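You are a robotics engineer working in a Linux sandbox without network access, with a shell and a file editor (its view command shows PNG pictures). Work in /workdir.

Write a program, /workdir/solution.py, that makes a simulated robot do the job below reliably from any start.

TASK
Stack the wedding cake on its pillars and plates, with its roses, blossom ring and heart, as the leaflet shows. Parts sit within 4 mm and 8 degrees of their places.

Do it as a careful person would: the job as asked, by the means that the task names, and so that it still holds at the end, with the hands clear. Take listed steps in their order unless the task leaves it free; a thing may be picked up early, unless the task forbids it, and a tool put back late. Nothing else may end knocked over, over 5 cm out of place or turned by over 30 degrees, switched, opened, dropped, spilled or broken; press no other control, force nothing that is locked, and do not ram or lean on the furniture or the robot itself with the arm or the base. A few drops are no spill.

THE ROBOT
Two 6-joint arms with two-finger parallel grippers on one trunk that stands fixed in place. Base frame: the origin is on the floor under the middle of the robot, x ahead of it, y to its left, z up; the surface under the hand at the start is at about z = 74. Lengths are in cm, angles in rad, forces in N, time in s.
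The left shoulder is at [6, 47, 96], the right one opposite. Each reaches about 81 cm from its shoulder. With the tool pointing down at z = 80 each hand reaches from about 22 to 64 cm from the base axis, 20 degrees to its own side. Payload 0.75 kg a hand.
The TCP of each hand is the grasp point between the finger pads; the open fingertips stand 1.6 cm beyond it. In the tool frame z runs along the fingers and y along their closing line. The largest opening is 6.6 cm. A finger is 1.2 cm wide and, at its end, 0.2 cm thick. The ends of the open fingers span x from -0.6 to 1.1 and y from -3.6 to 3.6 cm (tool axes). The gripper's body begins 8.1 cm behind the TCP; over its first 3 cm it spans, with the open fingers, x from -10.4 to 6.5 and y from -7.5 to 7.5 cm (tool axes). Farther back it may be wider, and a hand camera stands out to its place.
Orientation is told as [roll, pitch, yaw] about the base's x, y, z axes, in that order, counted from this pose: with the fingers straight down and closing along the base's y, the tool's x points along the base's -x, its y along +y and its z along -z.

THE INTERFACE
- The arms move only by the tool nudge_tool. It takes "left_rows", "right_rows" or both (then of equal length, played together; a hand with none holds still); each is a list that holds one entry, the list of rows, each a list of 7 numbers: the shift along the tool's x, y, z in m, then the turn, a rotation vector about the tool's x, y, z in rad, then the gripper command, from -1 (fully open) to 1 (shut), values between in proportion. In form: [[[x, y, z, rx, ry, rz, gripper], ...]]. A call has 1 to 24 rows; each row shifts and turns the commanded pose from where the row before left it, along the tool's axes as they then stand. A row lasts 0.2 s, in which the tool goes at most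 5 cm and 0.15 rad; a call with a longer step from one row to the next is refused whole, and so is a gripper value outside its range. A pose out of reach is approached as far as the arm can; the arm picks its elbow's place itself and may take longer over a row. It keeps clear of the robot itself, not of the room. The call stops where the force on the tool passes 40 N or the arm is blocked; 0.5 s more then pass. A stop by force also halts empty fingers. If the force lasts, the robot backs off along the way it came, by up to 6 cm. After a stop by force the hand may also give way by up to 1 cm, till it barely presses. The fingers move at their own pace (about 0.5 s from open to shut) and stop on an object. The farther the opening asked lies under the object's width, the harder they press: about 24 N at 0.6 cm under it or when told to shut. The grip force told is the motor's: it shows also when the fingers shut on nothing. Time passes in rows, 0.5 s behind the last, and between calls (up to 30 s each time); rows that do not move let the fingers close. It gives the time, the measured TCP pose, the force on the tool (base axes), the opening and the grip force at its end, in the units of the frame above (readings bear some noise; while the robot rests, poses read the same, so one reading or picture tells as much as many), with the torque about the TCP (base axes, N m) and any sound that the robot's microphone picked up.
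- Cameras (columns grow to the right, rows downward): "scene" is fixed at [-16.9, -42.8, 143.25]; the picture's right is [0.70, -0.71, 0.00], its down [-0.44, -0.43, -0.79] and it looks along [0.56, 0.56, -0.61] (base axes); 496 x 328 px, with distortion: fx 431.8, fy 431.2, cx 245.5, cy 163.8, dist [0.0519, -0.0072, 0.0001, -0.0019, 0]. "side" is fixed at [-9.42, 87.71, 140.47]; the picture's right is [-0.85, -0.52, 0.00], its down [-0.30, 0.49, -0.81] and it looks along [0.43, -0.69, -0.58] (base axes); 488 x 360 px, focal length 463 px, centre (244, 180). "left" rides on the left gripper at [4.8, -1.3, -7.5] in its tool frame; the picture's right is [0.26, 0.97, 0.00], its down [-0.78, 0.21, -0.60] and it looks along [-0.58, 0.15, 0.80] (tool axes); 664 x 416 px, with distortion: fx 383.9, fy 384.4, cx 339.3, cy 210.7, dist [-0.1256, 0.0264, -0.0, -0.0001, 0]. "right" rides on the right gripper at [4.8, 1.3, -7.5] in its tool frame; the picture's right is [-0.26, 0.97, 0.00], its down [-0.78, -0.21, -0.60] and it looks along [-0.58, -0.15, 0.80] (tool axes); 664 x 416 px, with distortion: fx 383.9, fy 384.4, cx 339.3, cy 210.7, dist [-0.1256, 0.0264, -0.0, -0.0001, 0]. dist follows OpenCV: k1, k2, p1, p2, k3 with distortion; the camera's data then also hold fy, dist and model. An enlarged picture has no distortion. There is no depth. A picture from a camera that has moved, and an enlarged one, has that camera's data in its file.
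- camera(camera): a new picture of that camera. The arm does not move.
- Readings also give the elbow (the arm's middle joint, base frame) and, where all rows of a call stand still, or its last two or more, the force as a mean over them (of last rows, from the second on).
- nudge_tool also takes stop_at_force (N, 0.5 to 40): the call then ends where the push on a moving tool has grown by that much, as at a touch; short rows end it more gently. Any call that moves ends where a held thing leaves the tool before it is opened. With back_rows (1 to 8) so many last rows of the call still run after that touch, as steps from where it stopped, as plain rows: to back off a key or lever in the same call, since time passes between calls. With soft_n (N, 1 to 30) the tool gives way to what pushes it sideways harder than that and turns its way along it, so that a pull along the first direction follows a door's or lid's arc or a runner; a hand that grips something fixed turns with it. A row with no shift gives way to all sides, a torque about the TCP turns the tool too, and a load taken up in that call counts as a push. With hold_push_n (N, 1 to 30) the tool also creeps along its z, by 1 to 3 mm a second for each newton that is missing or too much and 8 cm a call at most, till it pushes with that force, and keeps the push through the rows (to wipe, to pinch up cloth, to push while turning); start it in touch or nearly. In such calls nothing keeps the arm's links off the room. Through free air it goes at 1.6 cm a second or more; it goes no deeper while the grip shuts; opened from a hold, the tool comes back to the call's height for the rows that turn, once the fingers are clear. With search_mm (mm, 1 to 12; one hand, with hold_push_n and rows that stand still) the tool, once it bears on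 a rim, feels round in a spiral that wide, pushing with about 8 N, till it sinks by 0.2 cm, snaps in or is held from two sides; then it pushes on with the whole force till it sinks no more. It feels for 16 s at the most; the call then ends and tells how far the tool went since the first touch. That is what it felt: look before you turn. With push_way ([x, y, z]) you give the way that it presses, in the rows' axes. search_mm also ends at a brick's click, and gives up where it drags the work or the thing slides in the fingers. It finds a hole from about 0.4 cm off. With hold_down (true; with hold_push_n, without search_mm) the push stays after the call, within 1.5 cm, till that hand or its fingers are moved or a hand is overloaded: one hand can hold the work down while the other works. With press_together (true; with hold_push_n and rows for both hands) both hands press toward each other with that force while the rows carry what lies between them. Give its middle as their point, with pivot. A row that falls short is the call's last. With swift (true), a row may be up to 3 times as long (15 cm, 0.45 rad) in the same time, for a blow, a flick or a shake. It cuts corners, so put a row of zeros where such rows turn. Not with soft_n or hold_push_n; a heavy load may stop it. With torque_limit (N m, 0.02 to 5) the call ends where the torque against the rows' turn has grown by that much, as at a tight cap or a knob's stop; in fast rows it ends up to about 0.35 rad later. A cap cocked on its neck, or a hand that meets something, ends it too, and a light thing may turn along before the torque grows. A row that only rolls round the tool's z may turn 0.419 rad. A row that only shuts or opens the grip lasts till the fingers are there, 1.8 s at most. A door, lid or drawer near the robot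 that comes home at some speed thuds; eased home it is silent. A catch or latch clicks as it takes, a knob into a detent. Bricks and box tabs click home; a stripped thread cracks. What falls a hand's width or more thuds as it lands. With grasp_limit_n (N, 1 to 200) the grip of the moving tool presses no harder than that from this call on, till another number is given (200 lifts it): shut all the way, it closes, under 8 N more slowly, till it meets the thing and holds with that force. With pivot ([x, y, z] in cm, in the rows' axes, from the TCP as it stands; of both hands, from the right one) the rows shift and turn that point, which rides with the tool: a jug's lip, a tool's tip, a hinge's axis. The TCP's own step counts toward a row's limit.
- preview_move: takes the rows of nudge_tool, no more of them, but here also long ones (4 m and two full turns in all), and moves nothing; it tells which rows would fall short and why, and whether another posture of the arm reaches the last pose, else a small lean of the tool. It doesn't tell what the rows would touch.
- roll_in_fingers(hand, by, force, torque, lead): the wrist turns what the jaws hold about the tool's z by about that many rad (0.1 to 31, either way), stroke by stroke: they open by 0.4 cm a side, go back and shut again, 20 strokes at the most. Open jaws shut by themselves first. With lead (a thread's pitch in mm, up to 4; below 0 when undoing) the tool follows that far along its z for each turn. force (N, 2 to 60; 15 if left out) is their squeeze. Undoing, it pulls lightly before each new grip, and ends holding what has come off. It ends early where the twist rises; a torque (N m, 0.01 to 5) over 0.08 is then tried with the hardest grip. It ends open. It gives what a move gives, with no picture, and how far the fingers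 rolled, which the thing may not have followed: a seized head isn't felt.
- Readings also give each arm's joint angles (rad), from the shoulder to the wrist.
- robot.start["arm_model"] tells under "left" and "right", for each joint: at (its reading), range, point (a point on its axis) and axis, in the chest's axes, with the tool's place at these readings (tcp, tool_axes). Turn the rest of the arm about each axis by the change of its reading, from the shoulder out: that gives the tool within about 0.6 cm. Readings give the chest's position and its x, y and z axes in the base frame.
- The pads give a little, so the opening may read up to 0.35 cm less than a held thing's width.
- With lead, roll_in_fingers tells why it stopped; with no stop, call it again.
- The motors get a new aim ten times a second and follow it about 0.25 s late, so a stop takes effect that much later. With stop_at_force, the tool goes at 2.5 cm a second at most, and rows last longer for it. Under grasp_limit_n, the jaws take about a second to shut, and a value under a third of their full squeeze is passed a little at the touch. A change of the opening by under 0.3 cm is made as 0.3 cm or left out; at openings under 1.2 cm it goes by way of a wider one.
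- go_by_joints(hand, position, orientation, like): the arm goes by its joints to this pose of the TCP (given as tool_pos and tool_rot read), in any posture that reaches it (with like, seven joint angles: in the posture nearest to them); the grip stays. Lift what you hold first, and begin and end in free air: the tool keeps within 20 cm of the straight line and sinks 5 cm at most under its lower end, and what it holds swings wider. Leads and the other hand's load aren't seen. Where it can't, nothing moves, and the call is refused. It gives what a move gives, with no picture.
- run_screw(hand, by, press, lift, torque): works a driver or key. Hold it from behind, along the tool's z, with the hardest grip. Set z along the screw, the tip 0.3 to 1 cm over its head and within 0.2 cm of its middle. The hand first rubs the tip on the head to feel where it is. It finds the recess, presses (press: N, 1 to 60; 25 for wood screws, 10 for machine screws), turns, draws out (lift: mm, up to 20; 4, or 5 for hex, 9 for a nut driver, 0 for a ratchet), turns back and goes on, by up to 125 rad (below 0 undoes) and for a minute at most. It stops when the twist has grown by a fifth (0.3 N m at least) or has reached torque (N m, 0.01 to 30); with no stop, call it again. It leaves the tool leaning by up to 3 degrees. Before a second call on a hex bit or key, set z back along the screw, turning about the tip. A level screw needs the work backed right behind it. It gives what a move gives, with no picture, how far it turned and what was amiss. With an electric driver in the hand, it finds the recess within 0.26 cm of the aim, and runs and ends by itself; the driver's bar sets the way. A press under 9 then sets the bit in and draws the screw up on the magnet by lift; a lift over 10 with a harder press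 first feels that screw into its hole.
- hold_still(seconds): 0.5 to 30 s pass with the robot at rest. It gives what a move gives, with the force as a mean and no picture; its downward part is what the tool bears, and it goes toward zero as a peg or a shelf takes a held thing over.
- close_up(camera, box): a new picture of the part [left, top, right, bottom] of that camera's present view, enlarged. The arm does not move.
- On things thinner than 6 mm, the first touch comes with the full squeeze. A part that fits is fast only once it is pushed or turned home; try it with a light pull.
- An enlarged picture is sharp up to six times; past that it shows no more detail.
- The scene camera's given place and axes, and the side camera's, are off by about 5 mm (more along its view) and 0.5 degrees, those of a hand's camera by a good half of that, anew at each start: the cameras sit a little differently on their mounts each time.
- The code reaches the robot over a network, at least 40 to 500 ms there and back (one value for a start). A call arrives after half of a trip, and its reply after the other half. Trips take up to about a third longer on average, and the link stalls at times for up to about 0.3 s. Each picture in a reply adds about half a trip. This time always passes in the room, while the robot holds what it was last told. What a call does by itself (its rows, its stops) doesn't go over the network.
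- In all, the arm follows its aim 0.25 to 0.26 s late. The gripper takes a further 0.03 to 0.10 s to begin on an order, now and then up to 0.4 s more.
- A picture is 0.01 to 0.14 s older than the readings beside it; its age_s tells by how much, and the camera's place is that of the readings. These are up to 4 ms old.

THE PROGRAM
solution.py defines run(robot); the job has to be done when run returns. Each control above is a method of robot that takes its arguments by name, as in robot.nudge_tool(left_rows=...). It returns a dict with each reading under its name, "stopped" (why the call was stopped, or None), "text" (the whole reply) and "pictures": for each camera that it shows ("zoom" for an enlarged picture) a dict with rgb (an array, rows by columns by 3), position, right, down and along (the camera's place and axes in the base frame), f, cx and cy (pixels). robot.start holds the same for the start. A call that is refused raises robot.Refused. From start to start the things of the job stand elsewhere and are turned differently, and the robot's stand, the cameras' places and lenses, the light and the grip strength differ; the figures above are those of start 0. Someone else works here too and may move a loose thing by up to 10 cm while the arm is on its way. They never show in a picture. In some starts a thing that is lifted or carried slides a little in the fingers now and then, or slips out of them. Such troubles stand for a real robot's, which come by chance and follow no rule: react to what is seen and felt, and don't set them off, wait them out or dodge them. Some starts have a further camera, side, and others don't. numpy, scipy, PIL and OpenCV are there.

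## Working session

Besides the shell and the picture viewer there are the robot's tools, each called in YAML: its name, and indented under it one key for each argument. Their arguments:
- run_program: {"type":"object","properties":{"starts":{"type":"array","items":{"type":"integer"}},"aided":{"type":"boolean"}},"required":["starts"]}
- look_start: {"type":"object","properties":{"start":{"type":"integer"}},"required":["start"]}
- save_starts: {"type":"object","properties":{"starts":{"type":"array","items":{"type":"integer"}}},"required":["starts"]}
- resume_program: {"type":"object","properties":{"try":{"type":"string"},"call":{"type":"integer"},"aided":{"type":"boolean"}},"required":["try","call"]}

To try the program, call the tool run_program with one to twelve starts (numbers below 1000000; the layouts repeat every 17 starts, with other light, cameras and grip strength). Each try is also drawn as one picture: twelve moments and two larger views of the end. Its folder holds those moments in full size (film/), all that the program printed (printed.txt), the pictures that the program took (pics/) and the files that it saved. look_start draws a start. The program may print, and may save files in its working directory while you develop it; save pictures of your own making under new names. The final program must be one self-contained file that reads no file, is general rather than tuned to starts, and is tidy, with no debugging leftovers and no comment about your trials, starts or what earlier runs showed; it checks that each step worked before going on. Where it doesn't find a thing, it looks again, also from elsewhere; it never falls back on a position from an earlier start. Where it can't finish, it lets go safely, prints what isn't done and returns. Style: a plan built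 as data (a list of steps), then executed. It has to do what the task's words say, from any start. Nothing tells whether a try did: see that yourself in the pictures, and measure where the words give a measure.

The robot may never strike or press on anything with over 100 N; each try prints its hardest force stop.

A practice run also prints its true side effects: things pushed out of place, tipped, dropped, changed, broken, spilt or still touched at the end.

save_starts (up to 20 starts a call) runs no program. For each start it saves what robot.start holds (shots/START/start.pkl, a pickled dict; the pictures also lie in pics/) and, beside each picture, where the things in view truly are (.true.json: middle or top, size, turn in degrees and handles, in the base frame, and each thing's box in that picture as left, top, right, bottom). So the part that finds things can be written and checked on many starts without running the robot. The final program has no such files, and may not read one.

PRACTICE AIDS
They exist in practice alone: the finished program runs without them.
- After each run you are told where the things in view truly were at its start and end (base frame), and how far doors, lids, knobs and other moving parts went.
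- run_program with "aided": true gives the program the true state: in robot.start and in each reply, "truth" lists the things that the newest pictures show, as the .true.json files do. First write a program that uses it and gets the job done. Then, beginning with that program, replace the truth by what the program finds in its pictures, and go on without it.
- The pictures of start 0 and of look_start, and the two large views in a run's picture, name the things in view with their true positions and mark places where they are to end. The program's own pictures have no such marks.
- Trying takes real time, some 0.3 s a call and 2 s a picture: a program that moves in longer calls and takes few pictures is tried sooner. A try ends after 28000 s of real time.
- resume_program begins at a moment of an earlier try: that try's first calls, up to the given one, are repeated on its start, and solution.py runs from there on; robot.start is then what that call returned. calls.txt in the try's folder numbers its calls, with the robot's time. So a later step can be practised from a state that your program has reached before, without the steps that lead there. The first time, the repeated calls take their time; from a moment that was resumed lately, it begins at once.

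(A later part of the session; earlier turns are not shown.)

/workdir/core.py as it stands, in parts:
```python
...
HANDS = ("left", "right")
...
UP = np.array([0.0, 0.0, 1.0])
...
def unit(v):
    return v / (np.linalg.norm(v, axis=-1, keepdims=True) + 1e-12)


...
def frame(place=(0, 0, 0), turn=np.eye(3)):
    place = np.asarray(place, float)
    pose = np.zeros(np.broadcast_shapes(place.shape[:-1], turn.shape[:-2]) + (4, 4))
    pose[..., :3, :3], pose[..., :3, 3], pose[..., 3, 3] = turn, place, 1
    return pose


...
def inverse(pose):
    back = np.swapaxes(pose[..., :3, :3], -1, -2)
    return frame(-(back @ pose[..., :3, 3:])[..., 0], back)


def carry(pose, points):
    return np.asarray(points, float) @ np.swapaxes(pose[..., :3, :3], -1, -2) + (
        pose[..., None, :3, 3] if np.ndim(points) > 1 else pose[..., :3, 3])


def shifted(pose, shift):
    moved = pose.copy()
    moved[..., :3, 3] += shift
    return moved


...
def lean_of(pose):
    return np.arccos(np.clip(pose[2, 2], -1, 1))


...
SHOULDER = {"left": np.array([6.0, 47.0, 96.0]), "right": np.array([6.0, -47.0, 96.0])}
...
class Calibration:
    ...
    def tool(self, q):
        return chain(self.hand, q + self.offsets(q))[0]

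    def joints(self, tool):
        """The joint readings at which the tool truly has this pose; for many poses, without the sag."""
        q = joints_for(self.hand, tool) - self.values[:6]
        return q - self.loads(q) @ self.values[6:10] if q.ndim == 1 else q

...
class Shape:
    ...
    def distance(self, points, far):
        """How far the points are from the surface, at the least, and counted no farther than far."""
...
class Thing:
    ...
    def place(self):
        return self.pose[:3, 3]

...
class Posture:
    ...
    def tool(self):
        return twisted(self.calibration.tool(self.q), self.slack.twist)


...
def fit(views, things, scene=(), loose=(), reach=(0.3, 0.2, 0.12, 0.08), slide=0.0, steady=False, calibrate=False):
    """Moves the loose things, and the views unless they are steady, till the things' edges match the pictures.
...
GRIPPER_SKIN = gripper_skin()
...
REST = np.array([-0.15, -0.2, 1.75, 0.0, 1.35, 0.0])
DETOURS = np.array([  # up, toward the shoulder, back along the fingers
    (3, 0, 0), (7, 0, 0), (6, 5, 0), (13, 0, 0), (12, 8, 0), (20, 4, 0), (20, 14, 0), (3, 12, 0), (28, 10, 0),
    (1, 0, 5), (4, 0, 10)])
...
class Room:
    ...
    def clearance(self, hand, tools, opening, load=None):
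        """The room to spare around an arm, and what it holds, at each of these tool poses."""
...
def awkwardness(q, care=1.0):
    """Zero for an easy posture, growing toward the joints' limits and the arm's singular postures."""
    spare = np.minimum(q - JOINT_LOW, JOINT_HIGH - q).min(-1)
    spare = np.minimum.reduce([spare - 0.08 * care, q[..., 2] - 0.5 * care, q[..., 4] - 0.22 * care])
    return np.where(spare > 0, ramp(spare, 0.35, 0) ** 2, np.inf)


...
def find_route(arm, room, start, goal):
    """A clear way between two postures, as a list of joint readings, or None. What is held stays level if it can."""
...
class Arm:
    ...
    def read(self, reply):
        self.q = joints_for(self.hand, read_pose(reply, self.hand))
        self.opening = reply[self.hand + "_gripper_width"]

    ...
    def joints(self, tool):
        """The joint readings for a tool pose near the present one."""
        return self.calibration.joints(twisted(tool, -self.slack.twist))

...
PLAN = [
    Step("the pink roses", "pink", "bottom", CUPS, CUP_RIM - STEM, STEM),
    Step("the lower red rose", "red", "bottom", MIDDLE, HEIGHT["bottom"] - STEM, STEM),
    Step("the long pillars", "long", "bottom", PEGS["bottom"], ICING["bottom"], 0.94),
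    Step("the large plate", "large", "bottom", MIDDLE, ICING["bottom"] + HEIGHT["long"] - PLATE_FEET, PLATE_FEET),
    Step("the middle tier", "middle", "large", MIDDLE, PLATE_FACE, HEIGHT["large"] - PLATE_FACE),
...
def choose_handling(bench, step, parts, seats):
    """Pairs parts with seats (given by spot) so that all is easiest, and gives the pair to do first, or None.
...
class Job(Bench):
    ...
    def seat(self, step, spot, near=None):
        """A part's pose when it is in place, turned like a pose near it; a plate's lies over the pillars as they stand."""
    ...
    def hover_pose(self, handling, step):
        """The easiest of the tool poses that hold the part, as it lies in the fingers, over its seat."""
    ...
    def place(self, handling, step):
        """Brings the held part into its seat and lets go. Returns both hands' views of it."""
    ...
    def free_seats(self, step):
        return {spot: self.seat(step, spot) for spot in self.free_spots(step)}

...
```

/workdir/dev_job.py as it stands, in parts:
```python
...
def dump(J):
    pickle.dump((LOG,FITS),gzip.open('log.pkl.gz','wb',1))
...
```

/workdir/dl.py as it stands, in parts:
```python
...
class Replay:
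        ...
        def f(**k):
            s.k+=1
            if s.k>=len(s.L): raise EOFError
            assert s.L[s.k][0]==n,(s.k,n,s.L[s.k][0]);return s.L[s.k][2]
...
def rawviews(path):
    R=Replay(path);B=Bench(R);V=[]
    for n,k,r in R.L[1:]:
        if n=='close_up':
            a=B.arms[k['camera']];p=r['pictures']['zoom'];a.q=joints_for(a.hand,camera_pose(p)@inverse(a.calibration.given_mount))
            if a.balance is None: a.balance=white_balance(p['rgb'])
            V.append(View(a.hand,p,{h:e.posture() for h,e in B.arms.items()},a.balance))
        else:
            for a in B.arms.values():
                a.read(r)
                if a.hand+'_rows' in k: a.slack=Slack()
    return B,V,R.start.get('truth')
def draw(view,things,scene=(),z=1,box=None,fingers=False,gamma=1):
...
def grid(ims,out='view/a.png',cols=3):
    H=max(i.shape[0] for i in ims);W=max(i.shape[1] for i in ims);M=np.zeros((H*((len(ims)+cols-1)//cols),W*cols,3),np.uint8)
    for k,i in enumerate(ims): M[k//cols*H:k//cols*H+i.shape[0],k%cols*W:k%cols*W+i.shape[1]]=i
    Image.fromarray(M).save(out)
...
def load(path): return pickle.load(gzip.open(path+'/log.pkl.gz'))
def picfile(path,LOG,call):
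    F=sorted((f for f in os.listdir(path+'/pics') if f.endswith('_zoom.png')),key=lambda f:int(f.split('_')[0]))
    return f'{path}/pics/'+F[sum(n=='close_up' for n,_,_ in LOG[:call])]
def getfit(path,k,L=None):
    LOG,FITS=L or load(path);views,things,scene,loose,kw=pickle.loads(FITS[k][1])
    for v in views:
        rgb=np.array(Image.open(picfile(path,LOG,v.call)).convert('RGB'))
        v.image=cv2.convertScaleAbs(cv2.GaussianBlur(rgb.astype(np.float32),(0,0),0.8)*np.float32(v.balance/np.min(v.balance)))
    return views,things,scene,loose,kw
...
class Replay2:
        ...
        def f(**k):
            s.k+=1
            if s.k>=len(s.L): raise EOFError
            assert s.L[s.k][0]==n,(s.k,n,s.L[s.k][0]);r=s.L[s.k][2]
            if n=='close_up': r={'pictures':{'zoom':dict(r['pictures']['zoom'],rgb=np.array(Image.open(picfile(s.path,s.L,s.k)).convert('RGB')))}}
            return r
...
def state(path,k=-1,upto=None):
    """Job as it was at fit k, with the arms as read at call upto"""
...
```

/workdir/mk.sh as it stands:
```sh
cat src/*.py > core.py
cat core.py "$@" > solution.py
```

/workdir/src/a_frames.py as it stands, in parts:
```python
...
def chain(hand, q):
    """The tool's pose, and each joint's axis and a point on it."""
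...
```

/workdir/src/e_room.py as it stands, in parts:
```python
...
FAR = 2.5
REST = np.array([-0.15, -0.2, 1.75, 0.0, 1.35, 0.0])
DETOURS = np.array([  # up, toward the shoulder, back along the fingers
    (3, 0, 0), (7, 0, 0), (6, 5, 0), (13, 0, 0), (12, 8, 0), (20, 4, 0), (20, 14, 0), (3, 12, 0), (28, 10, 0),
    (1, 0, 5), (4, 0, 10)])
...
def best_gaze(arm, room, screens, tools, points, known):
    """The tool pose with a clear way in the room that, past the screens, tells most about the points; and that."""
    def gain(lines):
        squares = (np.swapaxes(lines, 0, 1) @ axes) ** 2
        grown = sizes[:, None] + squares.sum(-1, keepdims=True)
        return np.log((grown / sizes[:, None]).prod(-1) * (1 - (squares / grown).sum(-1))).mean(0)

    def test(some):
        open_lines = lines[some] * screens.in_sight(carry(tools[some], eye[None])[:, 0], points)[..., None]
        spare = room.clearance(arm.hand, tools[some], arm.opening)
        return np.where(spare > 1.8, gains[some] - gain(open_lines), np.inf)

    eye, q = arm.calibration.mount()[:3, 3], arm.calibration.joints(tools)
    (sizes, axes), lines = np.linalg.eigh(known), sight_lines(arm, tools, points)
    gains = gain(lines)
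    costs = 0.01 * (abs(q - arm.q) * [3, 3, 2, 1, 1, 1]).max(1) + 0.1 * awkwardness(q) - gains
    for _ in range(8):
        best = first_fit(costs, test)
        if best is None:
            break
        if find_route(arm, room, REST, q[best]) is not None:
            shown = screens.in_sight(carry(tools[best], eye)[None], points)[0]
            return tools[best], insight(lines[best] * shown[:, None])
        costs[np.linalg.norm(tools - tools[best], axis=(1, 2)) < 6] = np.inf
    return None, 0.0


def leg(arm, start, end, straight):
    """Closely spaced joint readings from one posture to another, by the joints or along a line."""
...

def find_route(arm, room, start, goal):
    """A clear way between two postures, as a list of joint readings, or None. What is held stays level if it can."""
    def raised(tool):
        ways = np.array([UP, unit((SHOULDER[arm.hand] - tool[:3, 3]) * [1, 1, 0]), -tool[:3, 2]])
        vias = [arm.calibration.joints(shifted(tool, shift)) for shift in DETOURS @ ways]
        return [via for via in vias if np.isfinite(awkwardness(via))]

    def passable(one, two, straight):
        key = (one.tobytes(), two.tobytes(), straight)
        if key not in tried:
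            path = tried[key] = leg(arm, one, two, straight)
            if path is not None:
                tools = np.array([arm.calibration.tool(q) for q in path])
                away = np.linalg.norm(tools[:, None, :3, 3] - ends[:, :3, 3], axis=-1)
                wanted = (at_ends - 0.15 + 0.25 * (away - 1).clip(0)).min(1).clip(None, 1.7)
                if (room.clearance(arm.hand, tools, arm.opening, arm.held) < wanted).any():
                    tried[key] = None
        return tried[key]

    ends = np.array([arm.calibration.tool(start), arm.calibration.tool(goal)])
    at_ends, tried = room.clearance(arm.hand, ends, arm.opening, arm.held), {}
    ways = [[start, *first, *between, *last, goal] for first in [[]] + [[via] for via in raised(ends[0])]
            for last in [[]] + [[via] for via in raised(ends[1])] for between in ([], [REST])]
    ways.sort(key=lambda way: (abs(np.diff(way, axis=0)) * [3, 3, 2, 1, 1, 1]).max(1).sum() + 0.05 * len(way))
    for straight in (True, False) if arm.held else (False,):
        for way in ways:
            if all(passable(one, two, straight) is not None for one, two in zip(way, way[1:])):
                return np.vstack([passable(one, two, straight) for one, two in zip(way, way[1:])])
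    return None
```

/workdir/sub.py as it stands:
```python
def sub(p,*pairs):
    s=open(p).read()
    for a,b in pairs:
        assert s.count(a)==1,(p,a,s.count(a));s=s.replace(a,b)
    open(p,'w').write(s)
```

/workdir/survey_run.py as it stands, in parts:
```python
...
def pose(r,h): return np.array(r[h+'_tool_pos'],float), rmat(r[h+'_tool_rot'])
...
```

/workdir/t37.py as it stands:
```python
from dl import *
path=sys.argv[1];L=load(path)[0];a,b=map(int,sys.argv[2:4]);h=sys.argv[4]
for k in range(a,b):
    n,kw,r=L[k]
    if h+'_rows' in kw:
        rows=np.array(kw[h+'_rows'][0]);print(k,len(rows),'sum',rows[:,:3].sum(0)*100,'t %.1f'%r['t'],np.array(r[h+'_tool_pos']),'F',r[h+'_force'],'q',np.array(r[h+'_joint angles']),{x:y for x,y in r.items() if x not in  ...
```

```bash
cd /workdir; cat > t38.py <<'E'
from dl import *
path='runs/020_start18';J=state(path,107,584);a=J.arms['right'];T=a.calibration.tool(a.q);print(T)
pts=GRIPPER_SKIN[:, :3] + np.outer(GRIPPER_SKIN[:, 3], [0, 3.4, 0]);P=carry(T,pts)
for t in J.things:
    g=t.shape.distance(carry(inverse(t.pose),P),5)
    if g.min()<3: print(t.kind,t.place,g.min(),pts[g.argmin()])
print('lowest',P[:,2].min(),pts[P[:,2].argmin()])
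L=load(path);views,things,scene,loose,kw=getfit(path,107,L);print(things[0].pose);ims=[draw(views[0],things,scene,gamma=0.8)];fit(views,things,scene,loose,**kw);print(things[0].pose);ims+=[draw(views[0],things,scene,gamma=0.8)];grid(ims,cols=2)
for t in J.things:
    if not t.seat: print(t.kind,t.place,round(lean_of(t.pose)*57))
E
python t38.py
```

```text
[[ 0.68  0.17  0.72 51.56]
 [ 0.09 -0.99  0.15  1.66]
 [ 0.73 -0.04 -0.68 77.15]
 [ 0.    0.    0.    1.  ]]
bottom [37.83 15.   74.03] 0.7416804 [-2.2 -7.5 -7.5]
right tray [ 37.89 -11.86  73.98] 1.0070828 [-10.4   2.3  -9.3]
large [37.83 14.96 85.96] 2.1656237 [  0.   -7.5 -10.5]
middle [37.9  15.02 86.99] 2.7517989 [  0.   -7.5 -10.5]
long [41.55 11.3  80.54] 2.8889058 [-2.2 -7.5 -9. ]
pink [37.9   7.83 80.56] 2.0963497 [ -2.2  -7.5 -10.5]
short [55.74  1.31 74.91] 0.73448235 [-0.19  1.71  1.6 ]
heart [42.46 -2.94 75.33] 2.829642 [-8.65  2.3  -9.3 ]
lowest 75.77377554763991 [-10.4   2.3  -9.3]
[[ 0.02  0.18 -0.98 55.6 ]
 [ 0.   -0.98 -0.18  1.28]
 [-1.    0.   -0.02 74.97]
 [ 0.    0.    0.    1.  ]]
[[ 0.17  0.16 -0.97 55.74]
 [ 0.04 -0.99 -0.16  1.31]
 [-0.98 -0.01 -0.17 74.91]
 [ 0.    0.    0.    1.  ]]
bottom [37.83 15.   74.03] 0
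left tray [36.34 43.39 73.97] 0
right tray [ 37.89 -11.86  73.98] 0
leaflet [57.35  4.4  73.97] 0
small [29.59 49.49 74.85] 0
top [ 45.72 -15.87  74.71] 0
ring [27.25 38.97 74.83] 1
short [55.74  1.31 74.91] 99
heart [42.46 -2.94 75.33] 85
```

View /workdir/view/a.png

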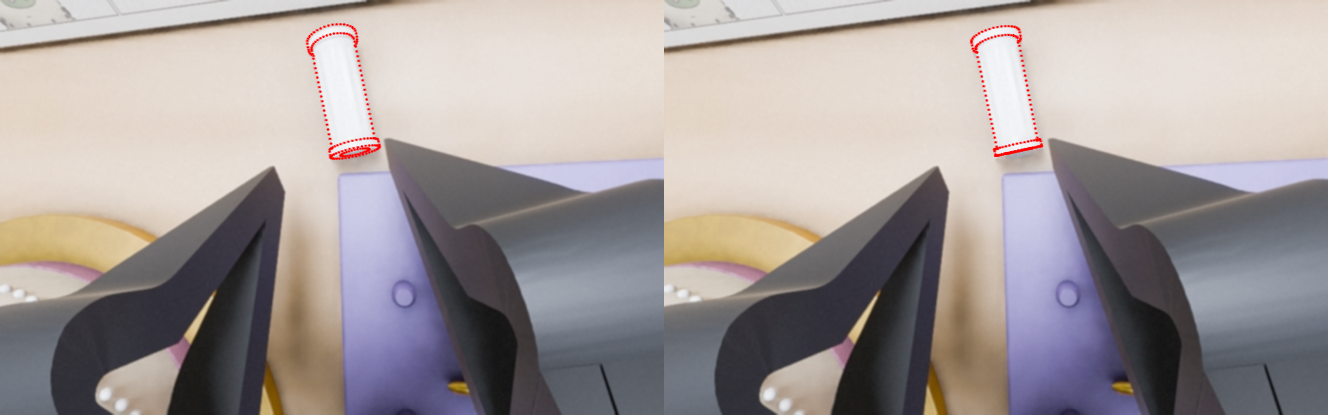

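View /workdir/runs/020_start18/film.png

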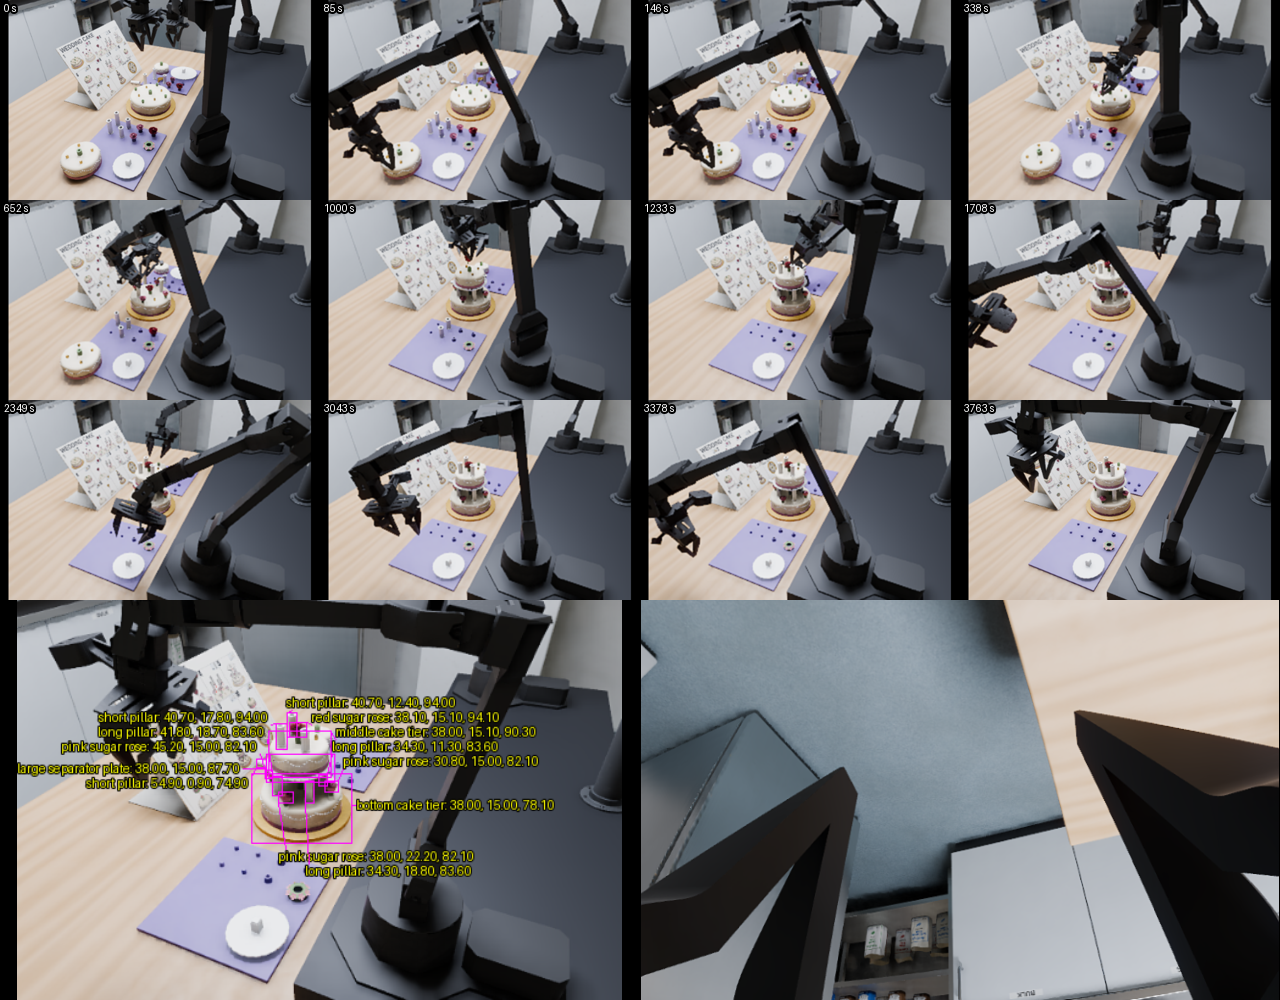

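```bash
cd /workdir; awk '$1>=615 && $1<=666' runs/020_start25/notes.txt | cut -c1-170; python t37.py runs/020_start25 620 640 left | cut -c1-170; cat > t39.py <<'E'
from dl import *
path=sys.argv[1];L=load(path)[0];ks=[k for k in range(int(sys.argv[2]),int(sys.argv[3])) if L[k][0]=='close_up'];print(ks)
ims=[cv2.putText(cv2.resize(np.array(Image.open(picfile(path,L,k)).convert('RGB')),None,fx=0.55,fy=0.55,interpolation=cv2.INTER_AREA),str(k),(4,18),0,0.6,(255,0,0),2) for k in ks]
grid(ims[:16],cols=4)
E
python t39.py runs/020_start25 615 655
```

```text
615    fit#104 7 bot 0.32/156 lef 0.46/67 rig 0.52/48 sma 0.54/38 mid 0.34/12 lar 0.66/17 rin 0.33/25 moved [-0.09 -0.   -2.43 -0.36  0.08  1.51] slack [ 0.61 -1.63 -3.21
615 FOUND [('short', array([40.39, -2.83, 91.61]), 0), ('short', array([23.43,  0.02, 74.06]), 0)] missing []
615 PICK short left [23.43  0.02 74.06] lean 0 tilt 30  spot 3 gap 1.6
619    fit#105 1 sho 0.77/19 moved [-0.02 -0.42  0.13 -0.15  0.36  0.24] slack [ 0.    0.02 -0.72  0.02 -0.04 -0.  ]
620      glide [-0.37  1.33 -2.51  0.18  0.51  0.29]
621      settle 2 [-0.09 -0.16  1.19]
622      glide [-1.02  0.96 -1.89  0.04  0.17 -0.1 ]
623   shut 1.8
624      glide [ 0.58  0.6   1.73  0.2   0.15 -0.07]
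625 TROUBLE the left arm has no clear way ['execute', 'advance', 'place', 'bring', 'travel']
625 SET DOWN
627      glide [ 0.25  0.84 -2.42  0.22  0.   -0.  ]
629      settle 3 [ 0.16 -0.22  0.3 ]
630      glide [ 0.68 -1.12  0.18 -0.31 -0.21  0.19]
632      glide [ 0.03 -0.06  3.11 -0.37 -0.2  -0.11]
632 TROUBLE a part (short) is not where it should be [23.06 -0.02 74.18]  ['execute', 'recover', 'set_down']
653    fit#106 7 bot 0.36/166 lef 0.44/73 rig 0.49/37 sma 0.65/70 mid 0.50/12 lar 0.64/17 rin 0.53/33 sho 0.52/3 moved [-0.09 -0.   -2.43 -0.36  0.08  1.51] slack [ 2.51 
666 EVERYWHERE
620 8 sum [ 0.01 -0.07  0.78] t 1577.5 [24.77  0.79 81.09] F [-2.6, 5.9, 4.6] q [ 0.97  0.74  0.    1.4   0.61  1.15 -1.93] {}
621 8 sum [0.14 0.   2.05] t 1579.9 [24.02  0.24 79.43] F [1.9, -2.7, 4.4] q [ 0.99  0.77  0.    1.41  0.63  1.11 -1.93] {}
622 2 sum [0. 0. 0.] t 1581.8 [23.95  0.3  79.28] F [-7.5, 11.5, 6.0] q [ 0.99  0.77  0.    1.41  0.63  1.1  -1.94] {}
623 9 sum [-2.72  0.68 -4.37] t 1584.5 [23.87  0.26 82.1 ] F [2.5, -3.5, -9.1] q [ 0.99  0.71  0.    1.41  0.62  1.15 -1.91] {}
625 10 sum [-0.35 -0.62 -0.39] t 1595.7 [23.57  0.49 83.07] F [10.5, -15.7, -5.9] q [ 1.03  0.54  0.    1.71  0.72  0.76 -1.49] {}
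626 6 sum [ 1.94 -0.26  2.77] t 1597.8 [23.54  0.35 81.72] F [2.4, -1.8, 5.5] q [ 1.03  0.56  0.    1.71  0.75  0.73 -1.53] {}
627 8 sum [0.5  0.15 0.56] t 1600.3 [23.55  0.25 80.91] F [1.0, -0.4, 5.4] q [ 1.03  0.58  0.    1.71  0.77  0.72 -1.55] {}
628 8 sum [ 0.2  -0.07  0.05] t 1602.7 [23.59  0.41 80.71] F [0.5, -2.3, 4.9] q [ 1.03  0.59  0.    1.71  0.76  0.72 -1.55] {}
629 8 sum [0.75 0.08 1.29] t 1605.2 [23.52  0.53 79.17] F [-2.1, 3.5, 5.6] q [ 1.03  0.62  0.    1.71  0.79  0.7  -1.58] {}
630 2 sum [0. 0. 0.] t 1606.5 [23.54  0.48 79.17] F [-0.7, 2.3, 6.7] q [ 1.03  0.62  0.    1.71  0.79  0.69 -1.58] {}
631 11 sum [-1.01  0.07 -5.29] t 1609.6 [24.46  2.26 82.32] F [8.7, -13.7, -8.3] q [ 0.99  0.53  0.    1.75  0.73  0.76 -1.55] {'heard': 'thud, thud, thud, thud'}
633 24 sum [ 25.46  38.75 -40.48] t 1617.3 [ 40.52  52.44 107.04] F [11.5, 1.4, 0.8] q [-0.17 -0.18  0.    1.76  0.02  1.34 -0.01] {}
634 2 sum [0. 0. 0.] t 1618.8 [ 40.49  52.44 107.05] F [13.1, 1.7, 3.8] q [-0.17 -0.18  0.    1.76  0.02  1.34 -0.01] {}
[618, 636, 639, 642, 644, 647, 650, 652, 654]
```

View /workdir/view/a.png

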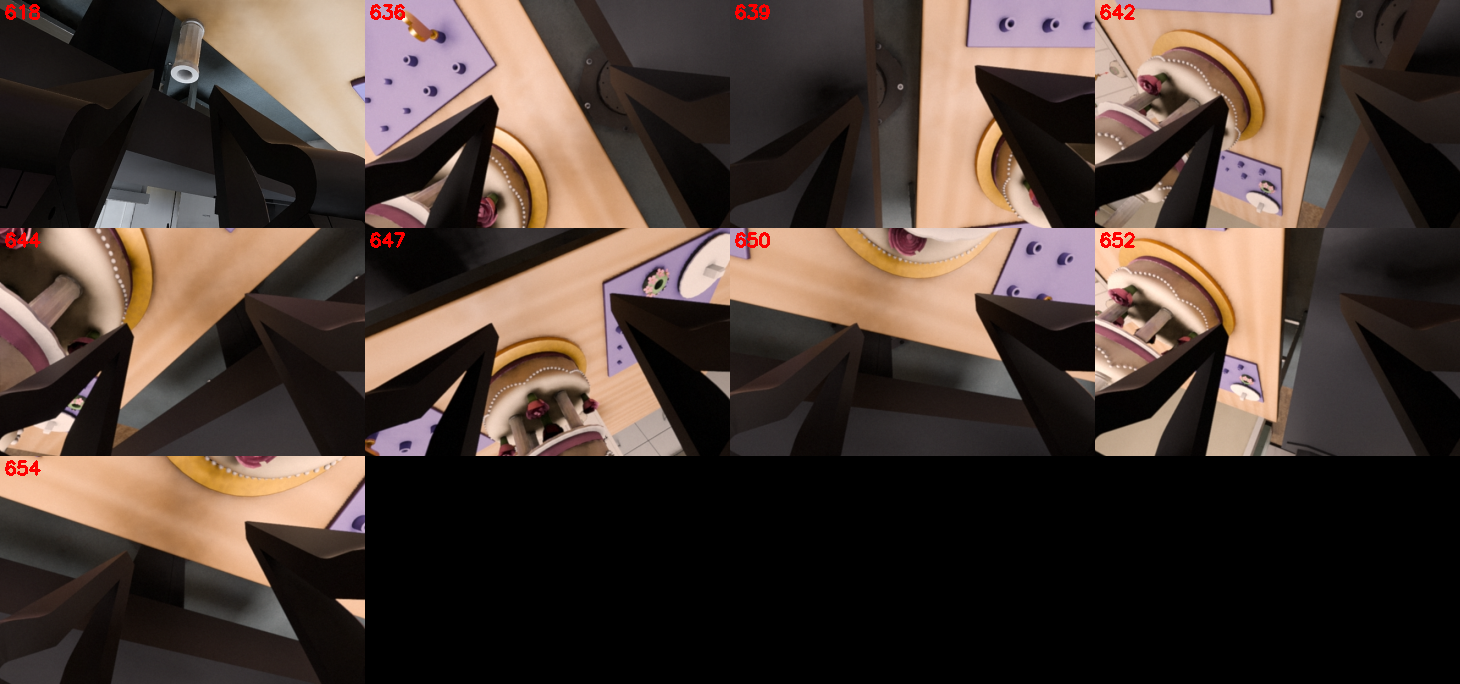

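```bash
cd /workdir; cat > t40.py <<'E'
from dl import *
import glob
for path in sorted(sum((glob.glob(a) for a in sys.argv[1:]),[])):
    L=load(path)[0];n=0
    for k,(name,kw,r) in enumerate(L):
        for x,y in r.items():
            if x=='heard' or 'reach' in x or (x not in L[1][2] and x not in('pictures','arm_model') and 'allow a turn' not in x and k and name=='nudge_tool'):
                n+=1
                if n<5:
                    h=x.split()[0];print(path[5:],k,x[:24],str(y)[:110],*( (np.array(r[h+'_tool_pos']),np.array(r[h+'_joint angles'])) if h in HANDS else ()))
    if n>=5: print('   ...',n)
E
python t40.py 'runs/019*' 'runs/020*'
cat > t41.py <<'E'
from dl import *
import core
J=state('runs/020_start31',-1,780) if 0 else None
for path,call in(('runs/020_start25',545),('runs/020_start31',783)):
    L=load(path);k=max(i for i,f in enumerate(L[1]) if f[0]<=call-3);J=state(path,k,call)
    if '25' in path:
        a=J.arms['left'];p=[t for t in J.things if t.kind=='short' and not t.seat and t.place[0]>55][0]
        st=PLAN[6];H=choose_handling(J,st,[p],{3:J.seat(st,3)});p.pose=inverse(H.grasp);p.holder='left';a.held=p;goal=a.calibration.joints(J.hover_pose(H,st))
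    else:
        for t in J.things:
            if t.kind=='ring': t.seat=(PLAN[9],0)
        st=PLAN[-1];p=[t for t in J.things if t.kind=='heart'][0];H=choose_handling(J,st,[p],J.free_seats(st));a=H.arm;goal=a.calibration.joints(p.pose@H.grasp@frame([0,0,-4]))
    room=J.room(a);print(path,a.hand,'start',a.q,'goal',goal,'other',a.other.q,'open',a.opening);print(a.calibration.tool(goal))
    print('spare',room.clearance(a.hand,np.array([a.calibration.tool(a.q),a.calibration.tool(goal)]),a.opening,a.held),'to rest',find_route(a,room,a.q,REST) is not None,'rest to goal',find_route(a,room,REST,goal) is not None)
    T=a.calibration.tool(goal);ways = np.array([UP, unit((SHOULDER[a.hand] - T[:3, 3]) * [1, 1, 0]), -T[:3, 2]])
    for d in DETOURS:
        q=a.calibration.joints(shifted(T,d@ways));print('  ',d,awkwardness(q),q,room.clearance(a.hand,shifted(T,d@ways)[None],a.opening,a.held))
    pickle.dump((path,k,call,goal,a.hand,a.held and a.held.pose),open('/tmp/route%s.pkl'%path[-2:],'wb'))
E
python t41.py
```

```text
019_start4 380 stopped in row 9 (left h the held thing left the tool; the commanded pose is now the measured one
020_start25 631 heard thud, thud, thud, thud
020_start29 585 left hand out of reach,  row 1 (row 1: the arm would meet the robot's body; short by 0.3 cm and 0.0 rad) [23.03 53.22 80.23] [-0.55  0.    0.    2.64  0.29  0.66 -2.39]
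020_start29 620 left hand out of reach,  row 2 (row 2: the arm would meet the robot's body; short by 0.4 cm and 0.0 rad) [23.02 53.23 80.36] [-0.54 -0.01  0.    2.63  0.27  0.67 -2.38]
020_start29 655 left hand out of reach,  row 2 (row 2: the arm would meet the robot's body; short by 0.3 cm and 0.0 rad) [22.79 53.48 80.58] [-0.55 -0.02  0.    2.64  0.26  0.67 -2.37]
020_start29 684 left hand out of reach,  row 1 (row 1: the arm would meet the robot's body; short by 1.9 cm and 0.017 rad) [20.89 53.36 82.52] [-0.55 -0.14  0.    2.66  0.17  0.78 -2.26]
   ... 39
020_start32 381 stopped in row 9 (left h the held thing left the tool; the commanded pose is now the measured one
runs/020_start25 left start [0.59 0.79 1.26 0.04 0.58 0.04] goal [ 0.84  0.69  0.86  0.19  1.11 -0.27] other [-0.17 -0.2   1.75  0.02  1.35 -0.01] open 1.82
[[-0.37  0.9   0.21 45.72]
 [ 0.78  0.43 -0.45 -2.57]
 [-0.5   0.   -0.87 98.6 ]
 [ 0.    0.    0.    1.  ]]
spare [2.3 1.5] to rest True rest to goal False
   [3 0 0] 0.11722238209049807 [ 0.84  0.7   0.73  0.18  1.22 -0.26] [2.27]
   [7 0 0] inf [ 0.84  0.79  0.43  0.17  1.43 -0.23] [2.5]
   [6 5 0] 0.0 [ 0.83  0.46  1.05  0.19  1.14 -0.27] [2.5]
   [13  0  0] inf [0.84  nan  nan  nan  nan  nan] [2.5]
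   [12  8  0] 0.0 [ 0.83  0.37  1.    0.18  1.29 -0.25] [2.5]
   [20  4  0] inf [0.83  nan  nan  nan  nan  nan] [2.5]
   [20 14  0] 0.0 [ 0.82  0.21  0.95  0.18  1.49 -0.23] [2.5]
   [ 3 12  0] 0.0 [ 0.82  0.21  1.53  0.22  0.91 -0.33] [2.47]
   [28 10  0] inf [0.83  nan  nan  nan  nan  nan] [2.5]
   [1 0 5] 0.0 [ 0.82  0.58  0.87  0.19  1.2  -0.27] [2.5]
   [ 4  0 10] 0.23101784495648311 [ 0.81  0.54  0.68  0.19  1.43 -0.25] [2.5]
runs/020_start31 left start [ 0.71  0.44  0.94  0.11  1.56 -0.32] goal [ 0.95  0.79  1.33  0.86  0.56 -1.22] other [-0.17 -0.19  1.74  0.03  1.35 -0.02] open 2.18
[[-0.01  1.    0.01 35.26]
 [ 0.74  0.02 -0.67 -8.53]
 [-0.67  0.   -0.74 82.27]
 [ 0.    0.    0.    1.  ]]
spare [2.5  1.08] to rest True rest to goal False
   [3 0 0] 0.0 [ 0.95  0.74  1.32  0.79  0.6  -1.14] [1.42]
   [7 0 0] 0.0 [ 0.95  0.67  1.29  0.7   0.67 -1.03] [2.5]
   [6 5 0] 3.455955318954752e-05 [ 0.94  0.54  1.58  0.86  0.57 -1.23] [1.09]
   [13  0  0] 0.0 [ 0.95  0.6   1.21  0.6   0.8  -0.9 ] [2.5]
   [12  8  0] 0.0 [ 0.93  0.36  1.66  0.76  0.65 -1.11] [1.6]
   [20  4  0] 0.0 [ 0.94  0.41  1.3   0.55  0.89 -0.83] [2.5]
   [20 14  0] 0.0 [ 0.91  0.08  1.77  0.64  0.79 -0.98] [2.5]
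   [ 3 12  0] 0.09140559390775171 [ 0.92  0.42  1.92  1.23  0.46 -1.66] [0.96]
   [28 10  0] 0.0 [ 0.92  0.18  1.37  0.51  1.04 -0.76] [2.5]
   [1 0 5] 0.0 [ 0.91  0.62  1.47  0.85  0.6  -1.23] [1.06]
   [ 4  0 10] 0.0 [ 0.87  0.44  1.54  0.76  0.7  -1.15] [-0.8]
```

```bash
cd /workdir; cat > /tmp/e.py <<'E'
from sub import sub
import re
s=open('src/e_room.py').read()
i=s.index('def find_route(')
s=s[:i]+'''def find_route(arm, room, start, goal, margins=(1.7, 1.0, 0.5)):
    """A clear way between two postures, as a list of joint readings, or None. What is held stays level if it can."""
    def raised(tool):
        ways = np.array([UP, unit((SHOULDER[arm.hand] - tool[:3, 3]) * [1, 1, 0]), -tool[:3, 2]])
        vias = [arm.calibration.joints(shifted(tool, shift)) for shift in DETOURS @ ways]
        return [[]] + [[via] for via in vias if np.isfinite(awkwardness(via))]

    def passage(one, two, straight):
        """A leg and the least room along it; near the ends, less is wanted."""
        key = (one.tobytes(), two.tobytes(), straight)
        if key not in tried:
            path, least = leg(arm, one, two, straight), -np.inf
            if path is not None and not folded(path[:-1]).any():
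                tools = np.array([arm.calibration.tool(q) for q in path])
                away = np.linalg.norm(tools[:, None, :3, 3] - ends[:, :3, 3], axis=-1)
                spare = room.clearance(arm.hand, tools, arm.opening, arm.held)
                least = spare[spare < (at_ends - 0.15 + 0.25 * (away - 1).clip(0)).min(1)].min(initial=np.inf)
            tried[key] = path, least
        return tried[key]

    ends = np.array([arm.calibration.tool(start), arm.calibration.tool(goal)])
    at_ends, tried = room.clearance(arm.hand, ends, arm.opening, arm.held), {}
    overhead = [np.r_[q[0], ALOFT, q[5]] for q in (start, goal)]
    ways = [[start, *first, *between, *last, goal] for first in raised(ends[0]) for last in raised(ends[1])
            for between in ([], [REST], overhead)]
    ways.sort(key=lambda way: (abs(np.diff(way, axis=0)) * [3, 3, 2, 1, 1, 1]).max(1).sum() + 0.05 * len(way))
    for margin, straight, way in itertools.product(margins, (True, False) if arm.held else (False,), ways):
        if all(passage(one, two, straight)[1] >= margin for one, two in zip(way, way[1:])):
            return np.vstack([passage(one, two, straight)[0] for one, two in zip(way, way[1:])])
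    return None
'''
s=s.replace('''REST = np.array([-0.15, -0.2, 1.75, 0.0, 1.35, 0.0])
''','''REST = np.array([-0.15, -0.2, 1.75, 0.0, 1.35, 0.0])
ALOFT = np.array([-0.1, 1.15, 0.0, 1.45])
''')
s=s.replace('find_route(arm, room, REST, q[best])','find_route(arm, room, REST, q[best], margins=[1.7])')
s=s.replace(' and not folded(path[:-1]).any()','')
open('src/e_room.py','w').write(s)
E
PYTHONPATH=. python /tmp/e.py; sh mk.sh dev_job.py; cat > t42.py <<'E'
from dl import *
for f in('25','31'):
    path,k,call,goal,hand,held=pickle.load(open('/tmp/route%s.pkl'%f,'rb'));J=state(path,k,call);a=J.arms[hand]
    if held is not None: p=[t for t in J.things if t.kind=='short' and not t.seat and t.place[0]>55][0];p.pose=held;p.holder=hand;a.held=p
    room=J.room(a)
    for m in(1.7,1.0,0.5):
        t=time.time();P=find_route(a,room,a.q,goal,[m]);print(f,m,P is not None and len(P),round(time.time()-t,1))
        if P is not None: T=np.array([a.calibration.tool(q) for q in P]);print(np.c_[T[:,:3,3],room.clearance(hand,T,a.opening,a.held)][np.r_[0:len(P)-6:4,len(P)-6:len(P)]].T.round(1));break
print(chain('left',np.r_[0,ALOFT,0])[0])
E
python t42.py; sed -n 125,219p src/a_frames.py
```

```text
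25 1.7 False 1.5
25 1.0 25 0.1
[[ 57.2  57.2  57.2  53.6  50.1  47.5  46.6  45.7  45.7  45.7  45.7]
 [ 11.3  11.3  11.3   7.1   2.8  -0.4  -1.5  -2.6  -2.6  -2.6  -2.6]
 [ 83.1  88.8  94.6  96.8  98.9 100.5 101.1 101.6 100.6  99.6  98.6]
 [  2.4   2.5   2.5   2.5   1.8   1.7   1.8   2.3   1.4   1.5   1.5]]
31 1.7 False 0.6
31 1.0 28 0.1
[[ 43.3  40.5  37.3  34.2  33.9  34.5  34.7  34.8  35.   35.1  35.2  35.3]
 [  9.6   4.2  -0.4  -4.2  -6.5  -7.8  -8.3  -8.4  -8.5  -8.6  -8.6  -8.5]
 [106.6 104.9 103.6 102.5  98.3  92.7  89.8  88.3  86.8  85.3  83.8  82.3]
 [  2.5   2.5   2.5   2.5   2.5   2.5   2.5   2.    1.5   1.4   1.    1.1]]
[[ -0.8    0.     0.6   46.9 ]
 [  0.     1.     0.    47.  ]
 [ -0.6    0.    -0.8  125.37]
 [  0.     0.     0.     1.  ]]
    sign = -SIDE[hand]
    waist = about(2, sign * q[0])
    upper = waist @ about(1, q[1])
    fore = upper @ about(1, q[2] - np.pi / 2)
    rolled = fore @ about(0, sign * q[3])
    bent = rolled @ about(1, q[4])
    elbow = SHOULDER[hand] + upper @ UPPER_ARM
    wrist = elbow + fore[:, 0] * FOREARM
    tool = frame(wrist + bent[:, 0] * WRIST_TO_TCP, bent @ about(0, sign * q[5]) @ FLANGE_TO_TOOL)
    axes = np.array([sign * UP, waist[:, 1], waist[:, 1], sign * fore[:, 0], rolled[:, 1], sign * bent[:, 0]])
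    return tool, axes, np.array([SHOULDER[hand], SHOULDER[hand], elbow, wrist, wrist, wrist])


def joints_for(hand, tool):
    """Elbow-up joint angles for tool poses; NaN where they are out of reach."""
    sign = -SIDE[hand]
    wrist = tool[..., :3, 3] - tool[..., :3, 2] * WRIST_TO_TCP - SHOULDER[hand]
    waist, radius = np.arctan2(wrist[..., 1], wrist[..., 0]), np.hypot(wrist[..., 0], wrist[..., 1])
    upper, kink = np.linalg.norm(UPPER_ARM), np.arctan2(UPPER_ARM[0], UPPER_ARM[2])
    cosine = ((wrist ** 2).sum(-1) - upper ** 2 - FOREARM ** 2) / (2 * upper * FOREARM)
    bend = np.arccos(np.where(abs(cosine) <= 1, cosine, np.nan))
    shoulder = (np.arctan2(radius, wrist[..., 2]) - kink
                - np.arctan2(FOREARM * np.sin(bend), upper + FOREARM * np.cos(bend)))
    fore = about(2, waist) @ about(1, shoulder + bend + kink - np.pi / 2)
    rest = np.swapaxes(fore, -1, -2) @ tool[..., :3, :3] @ FLANGE_TO_TOOL.T
    return np.stack([sign * waist, shoulder, bend + kink,
                     sign * np.arctan2(rest[..., 1, 0], -rest[..., 2, 0]),
                     np.arccos(np.clip(rest[..., 0, 0], -1, 1)),
                     sign * np.arctan2(rest[..., 0, 1], rest[..., 0, 2])], -1)


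def tool_turn(heading, tilt, roll=0.0):
    """Fingers tilted from straight down toward the heading; at roll 0 the camera is underneath."""
    return about(2, heading) @ about(1, -np.asarray(tilt)) @ FINGERS_DOWN @ about(2, roll)


def read_pose(reply, hand):
    return frame(reply[hand + "_tool_pos"],
                 Rotation.from_euler("xyz", reply[hand + "_tool_rot"]).as_matrix() @ FINGERS_DOWN)


def camera_pose(picture):
    axes = np.array([picture["right"], picture["down"], picture["along"]], float).T
    return frame(picture["position"], Rotation.from_matrix(axes).as_matrix())


class Calibration:
    """Where an arm's tool and camera truly are: joint offsets, sag under gravity and the camera's seat."""

    SPREAD = np.r_[[0.02] * 3, [0.04] * 3, 0.0005, 0.001, 0.02, 0.02, [0.3] * 3, [0.008] * 3]

    def __init__(self, hand, mount):
        self.hand, self.given_mount = hand, mount
        self.values = np.zeros(16)
        self.info = np.diag(self.SPREAD ** -2.0)

    def loads(self, q):
        tool, axes, points = chain(self.hand, q)
        masses = ((0.8, (points[1] + points[2]) / 2, 2), (0.9, (points[2] + points[3]) / 2, 3),
                  (1.0, points[3] + 8 * tool[:3, 2] - tool[:3, 0], 6))
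        torque = np.zeros(6)
        for mass, centre, carriers in masses:
            torque[:carriers] += (cross(centre - points, -0.0981 * mass * UP) * axes).sum(1)[:carriers]
        return np.diag(torque)[:, 1:5]

    def offsets(self, q):
        return self.values[:6] + self.loads(q) @ self.values[6:10]

    def tool(self, q):
        return chain(self.hand, q + self.offsets(q))[0]

    def joints(self, tool):
        """The joint readings at which the tool truly has this pose; for many poses, without the sag."""
        q = joints_for(self.hand, tool) - self.values[:6]
        return q - self.loads(q) @ self.values[6:10] if q.ndim == 1 else q

    def mount(self):
        return twisted(self.given_mount, self.values[10:])

    def sensitivity(self, q):
        """How the values move the tool, and the camera besides, as twists about the TCP."""
        tool, axes, points = chain(self.hand, q + self.offsets(q))
        by_joint = np.vstack([cross(axes, tool[:3, 3] - points).T, axes.T])
        turn = tool[:3, :3]
        seat = np.zeros((6, 16))
        seat[:3, 10:13] = seat[3:, 13:] = turn
        seat[:3, 13:] = cross(turn @ self.mount()[:3, 3], turn.T).T
        return np.hstack([by_joint, by_joint @ self.loads(q), np.zeros((6, 6))]), seat

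    def error(self):
        return self.values

    def update(self, step):
        self.values = self.values + step
```

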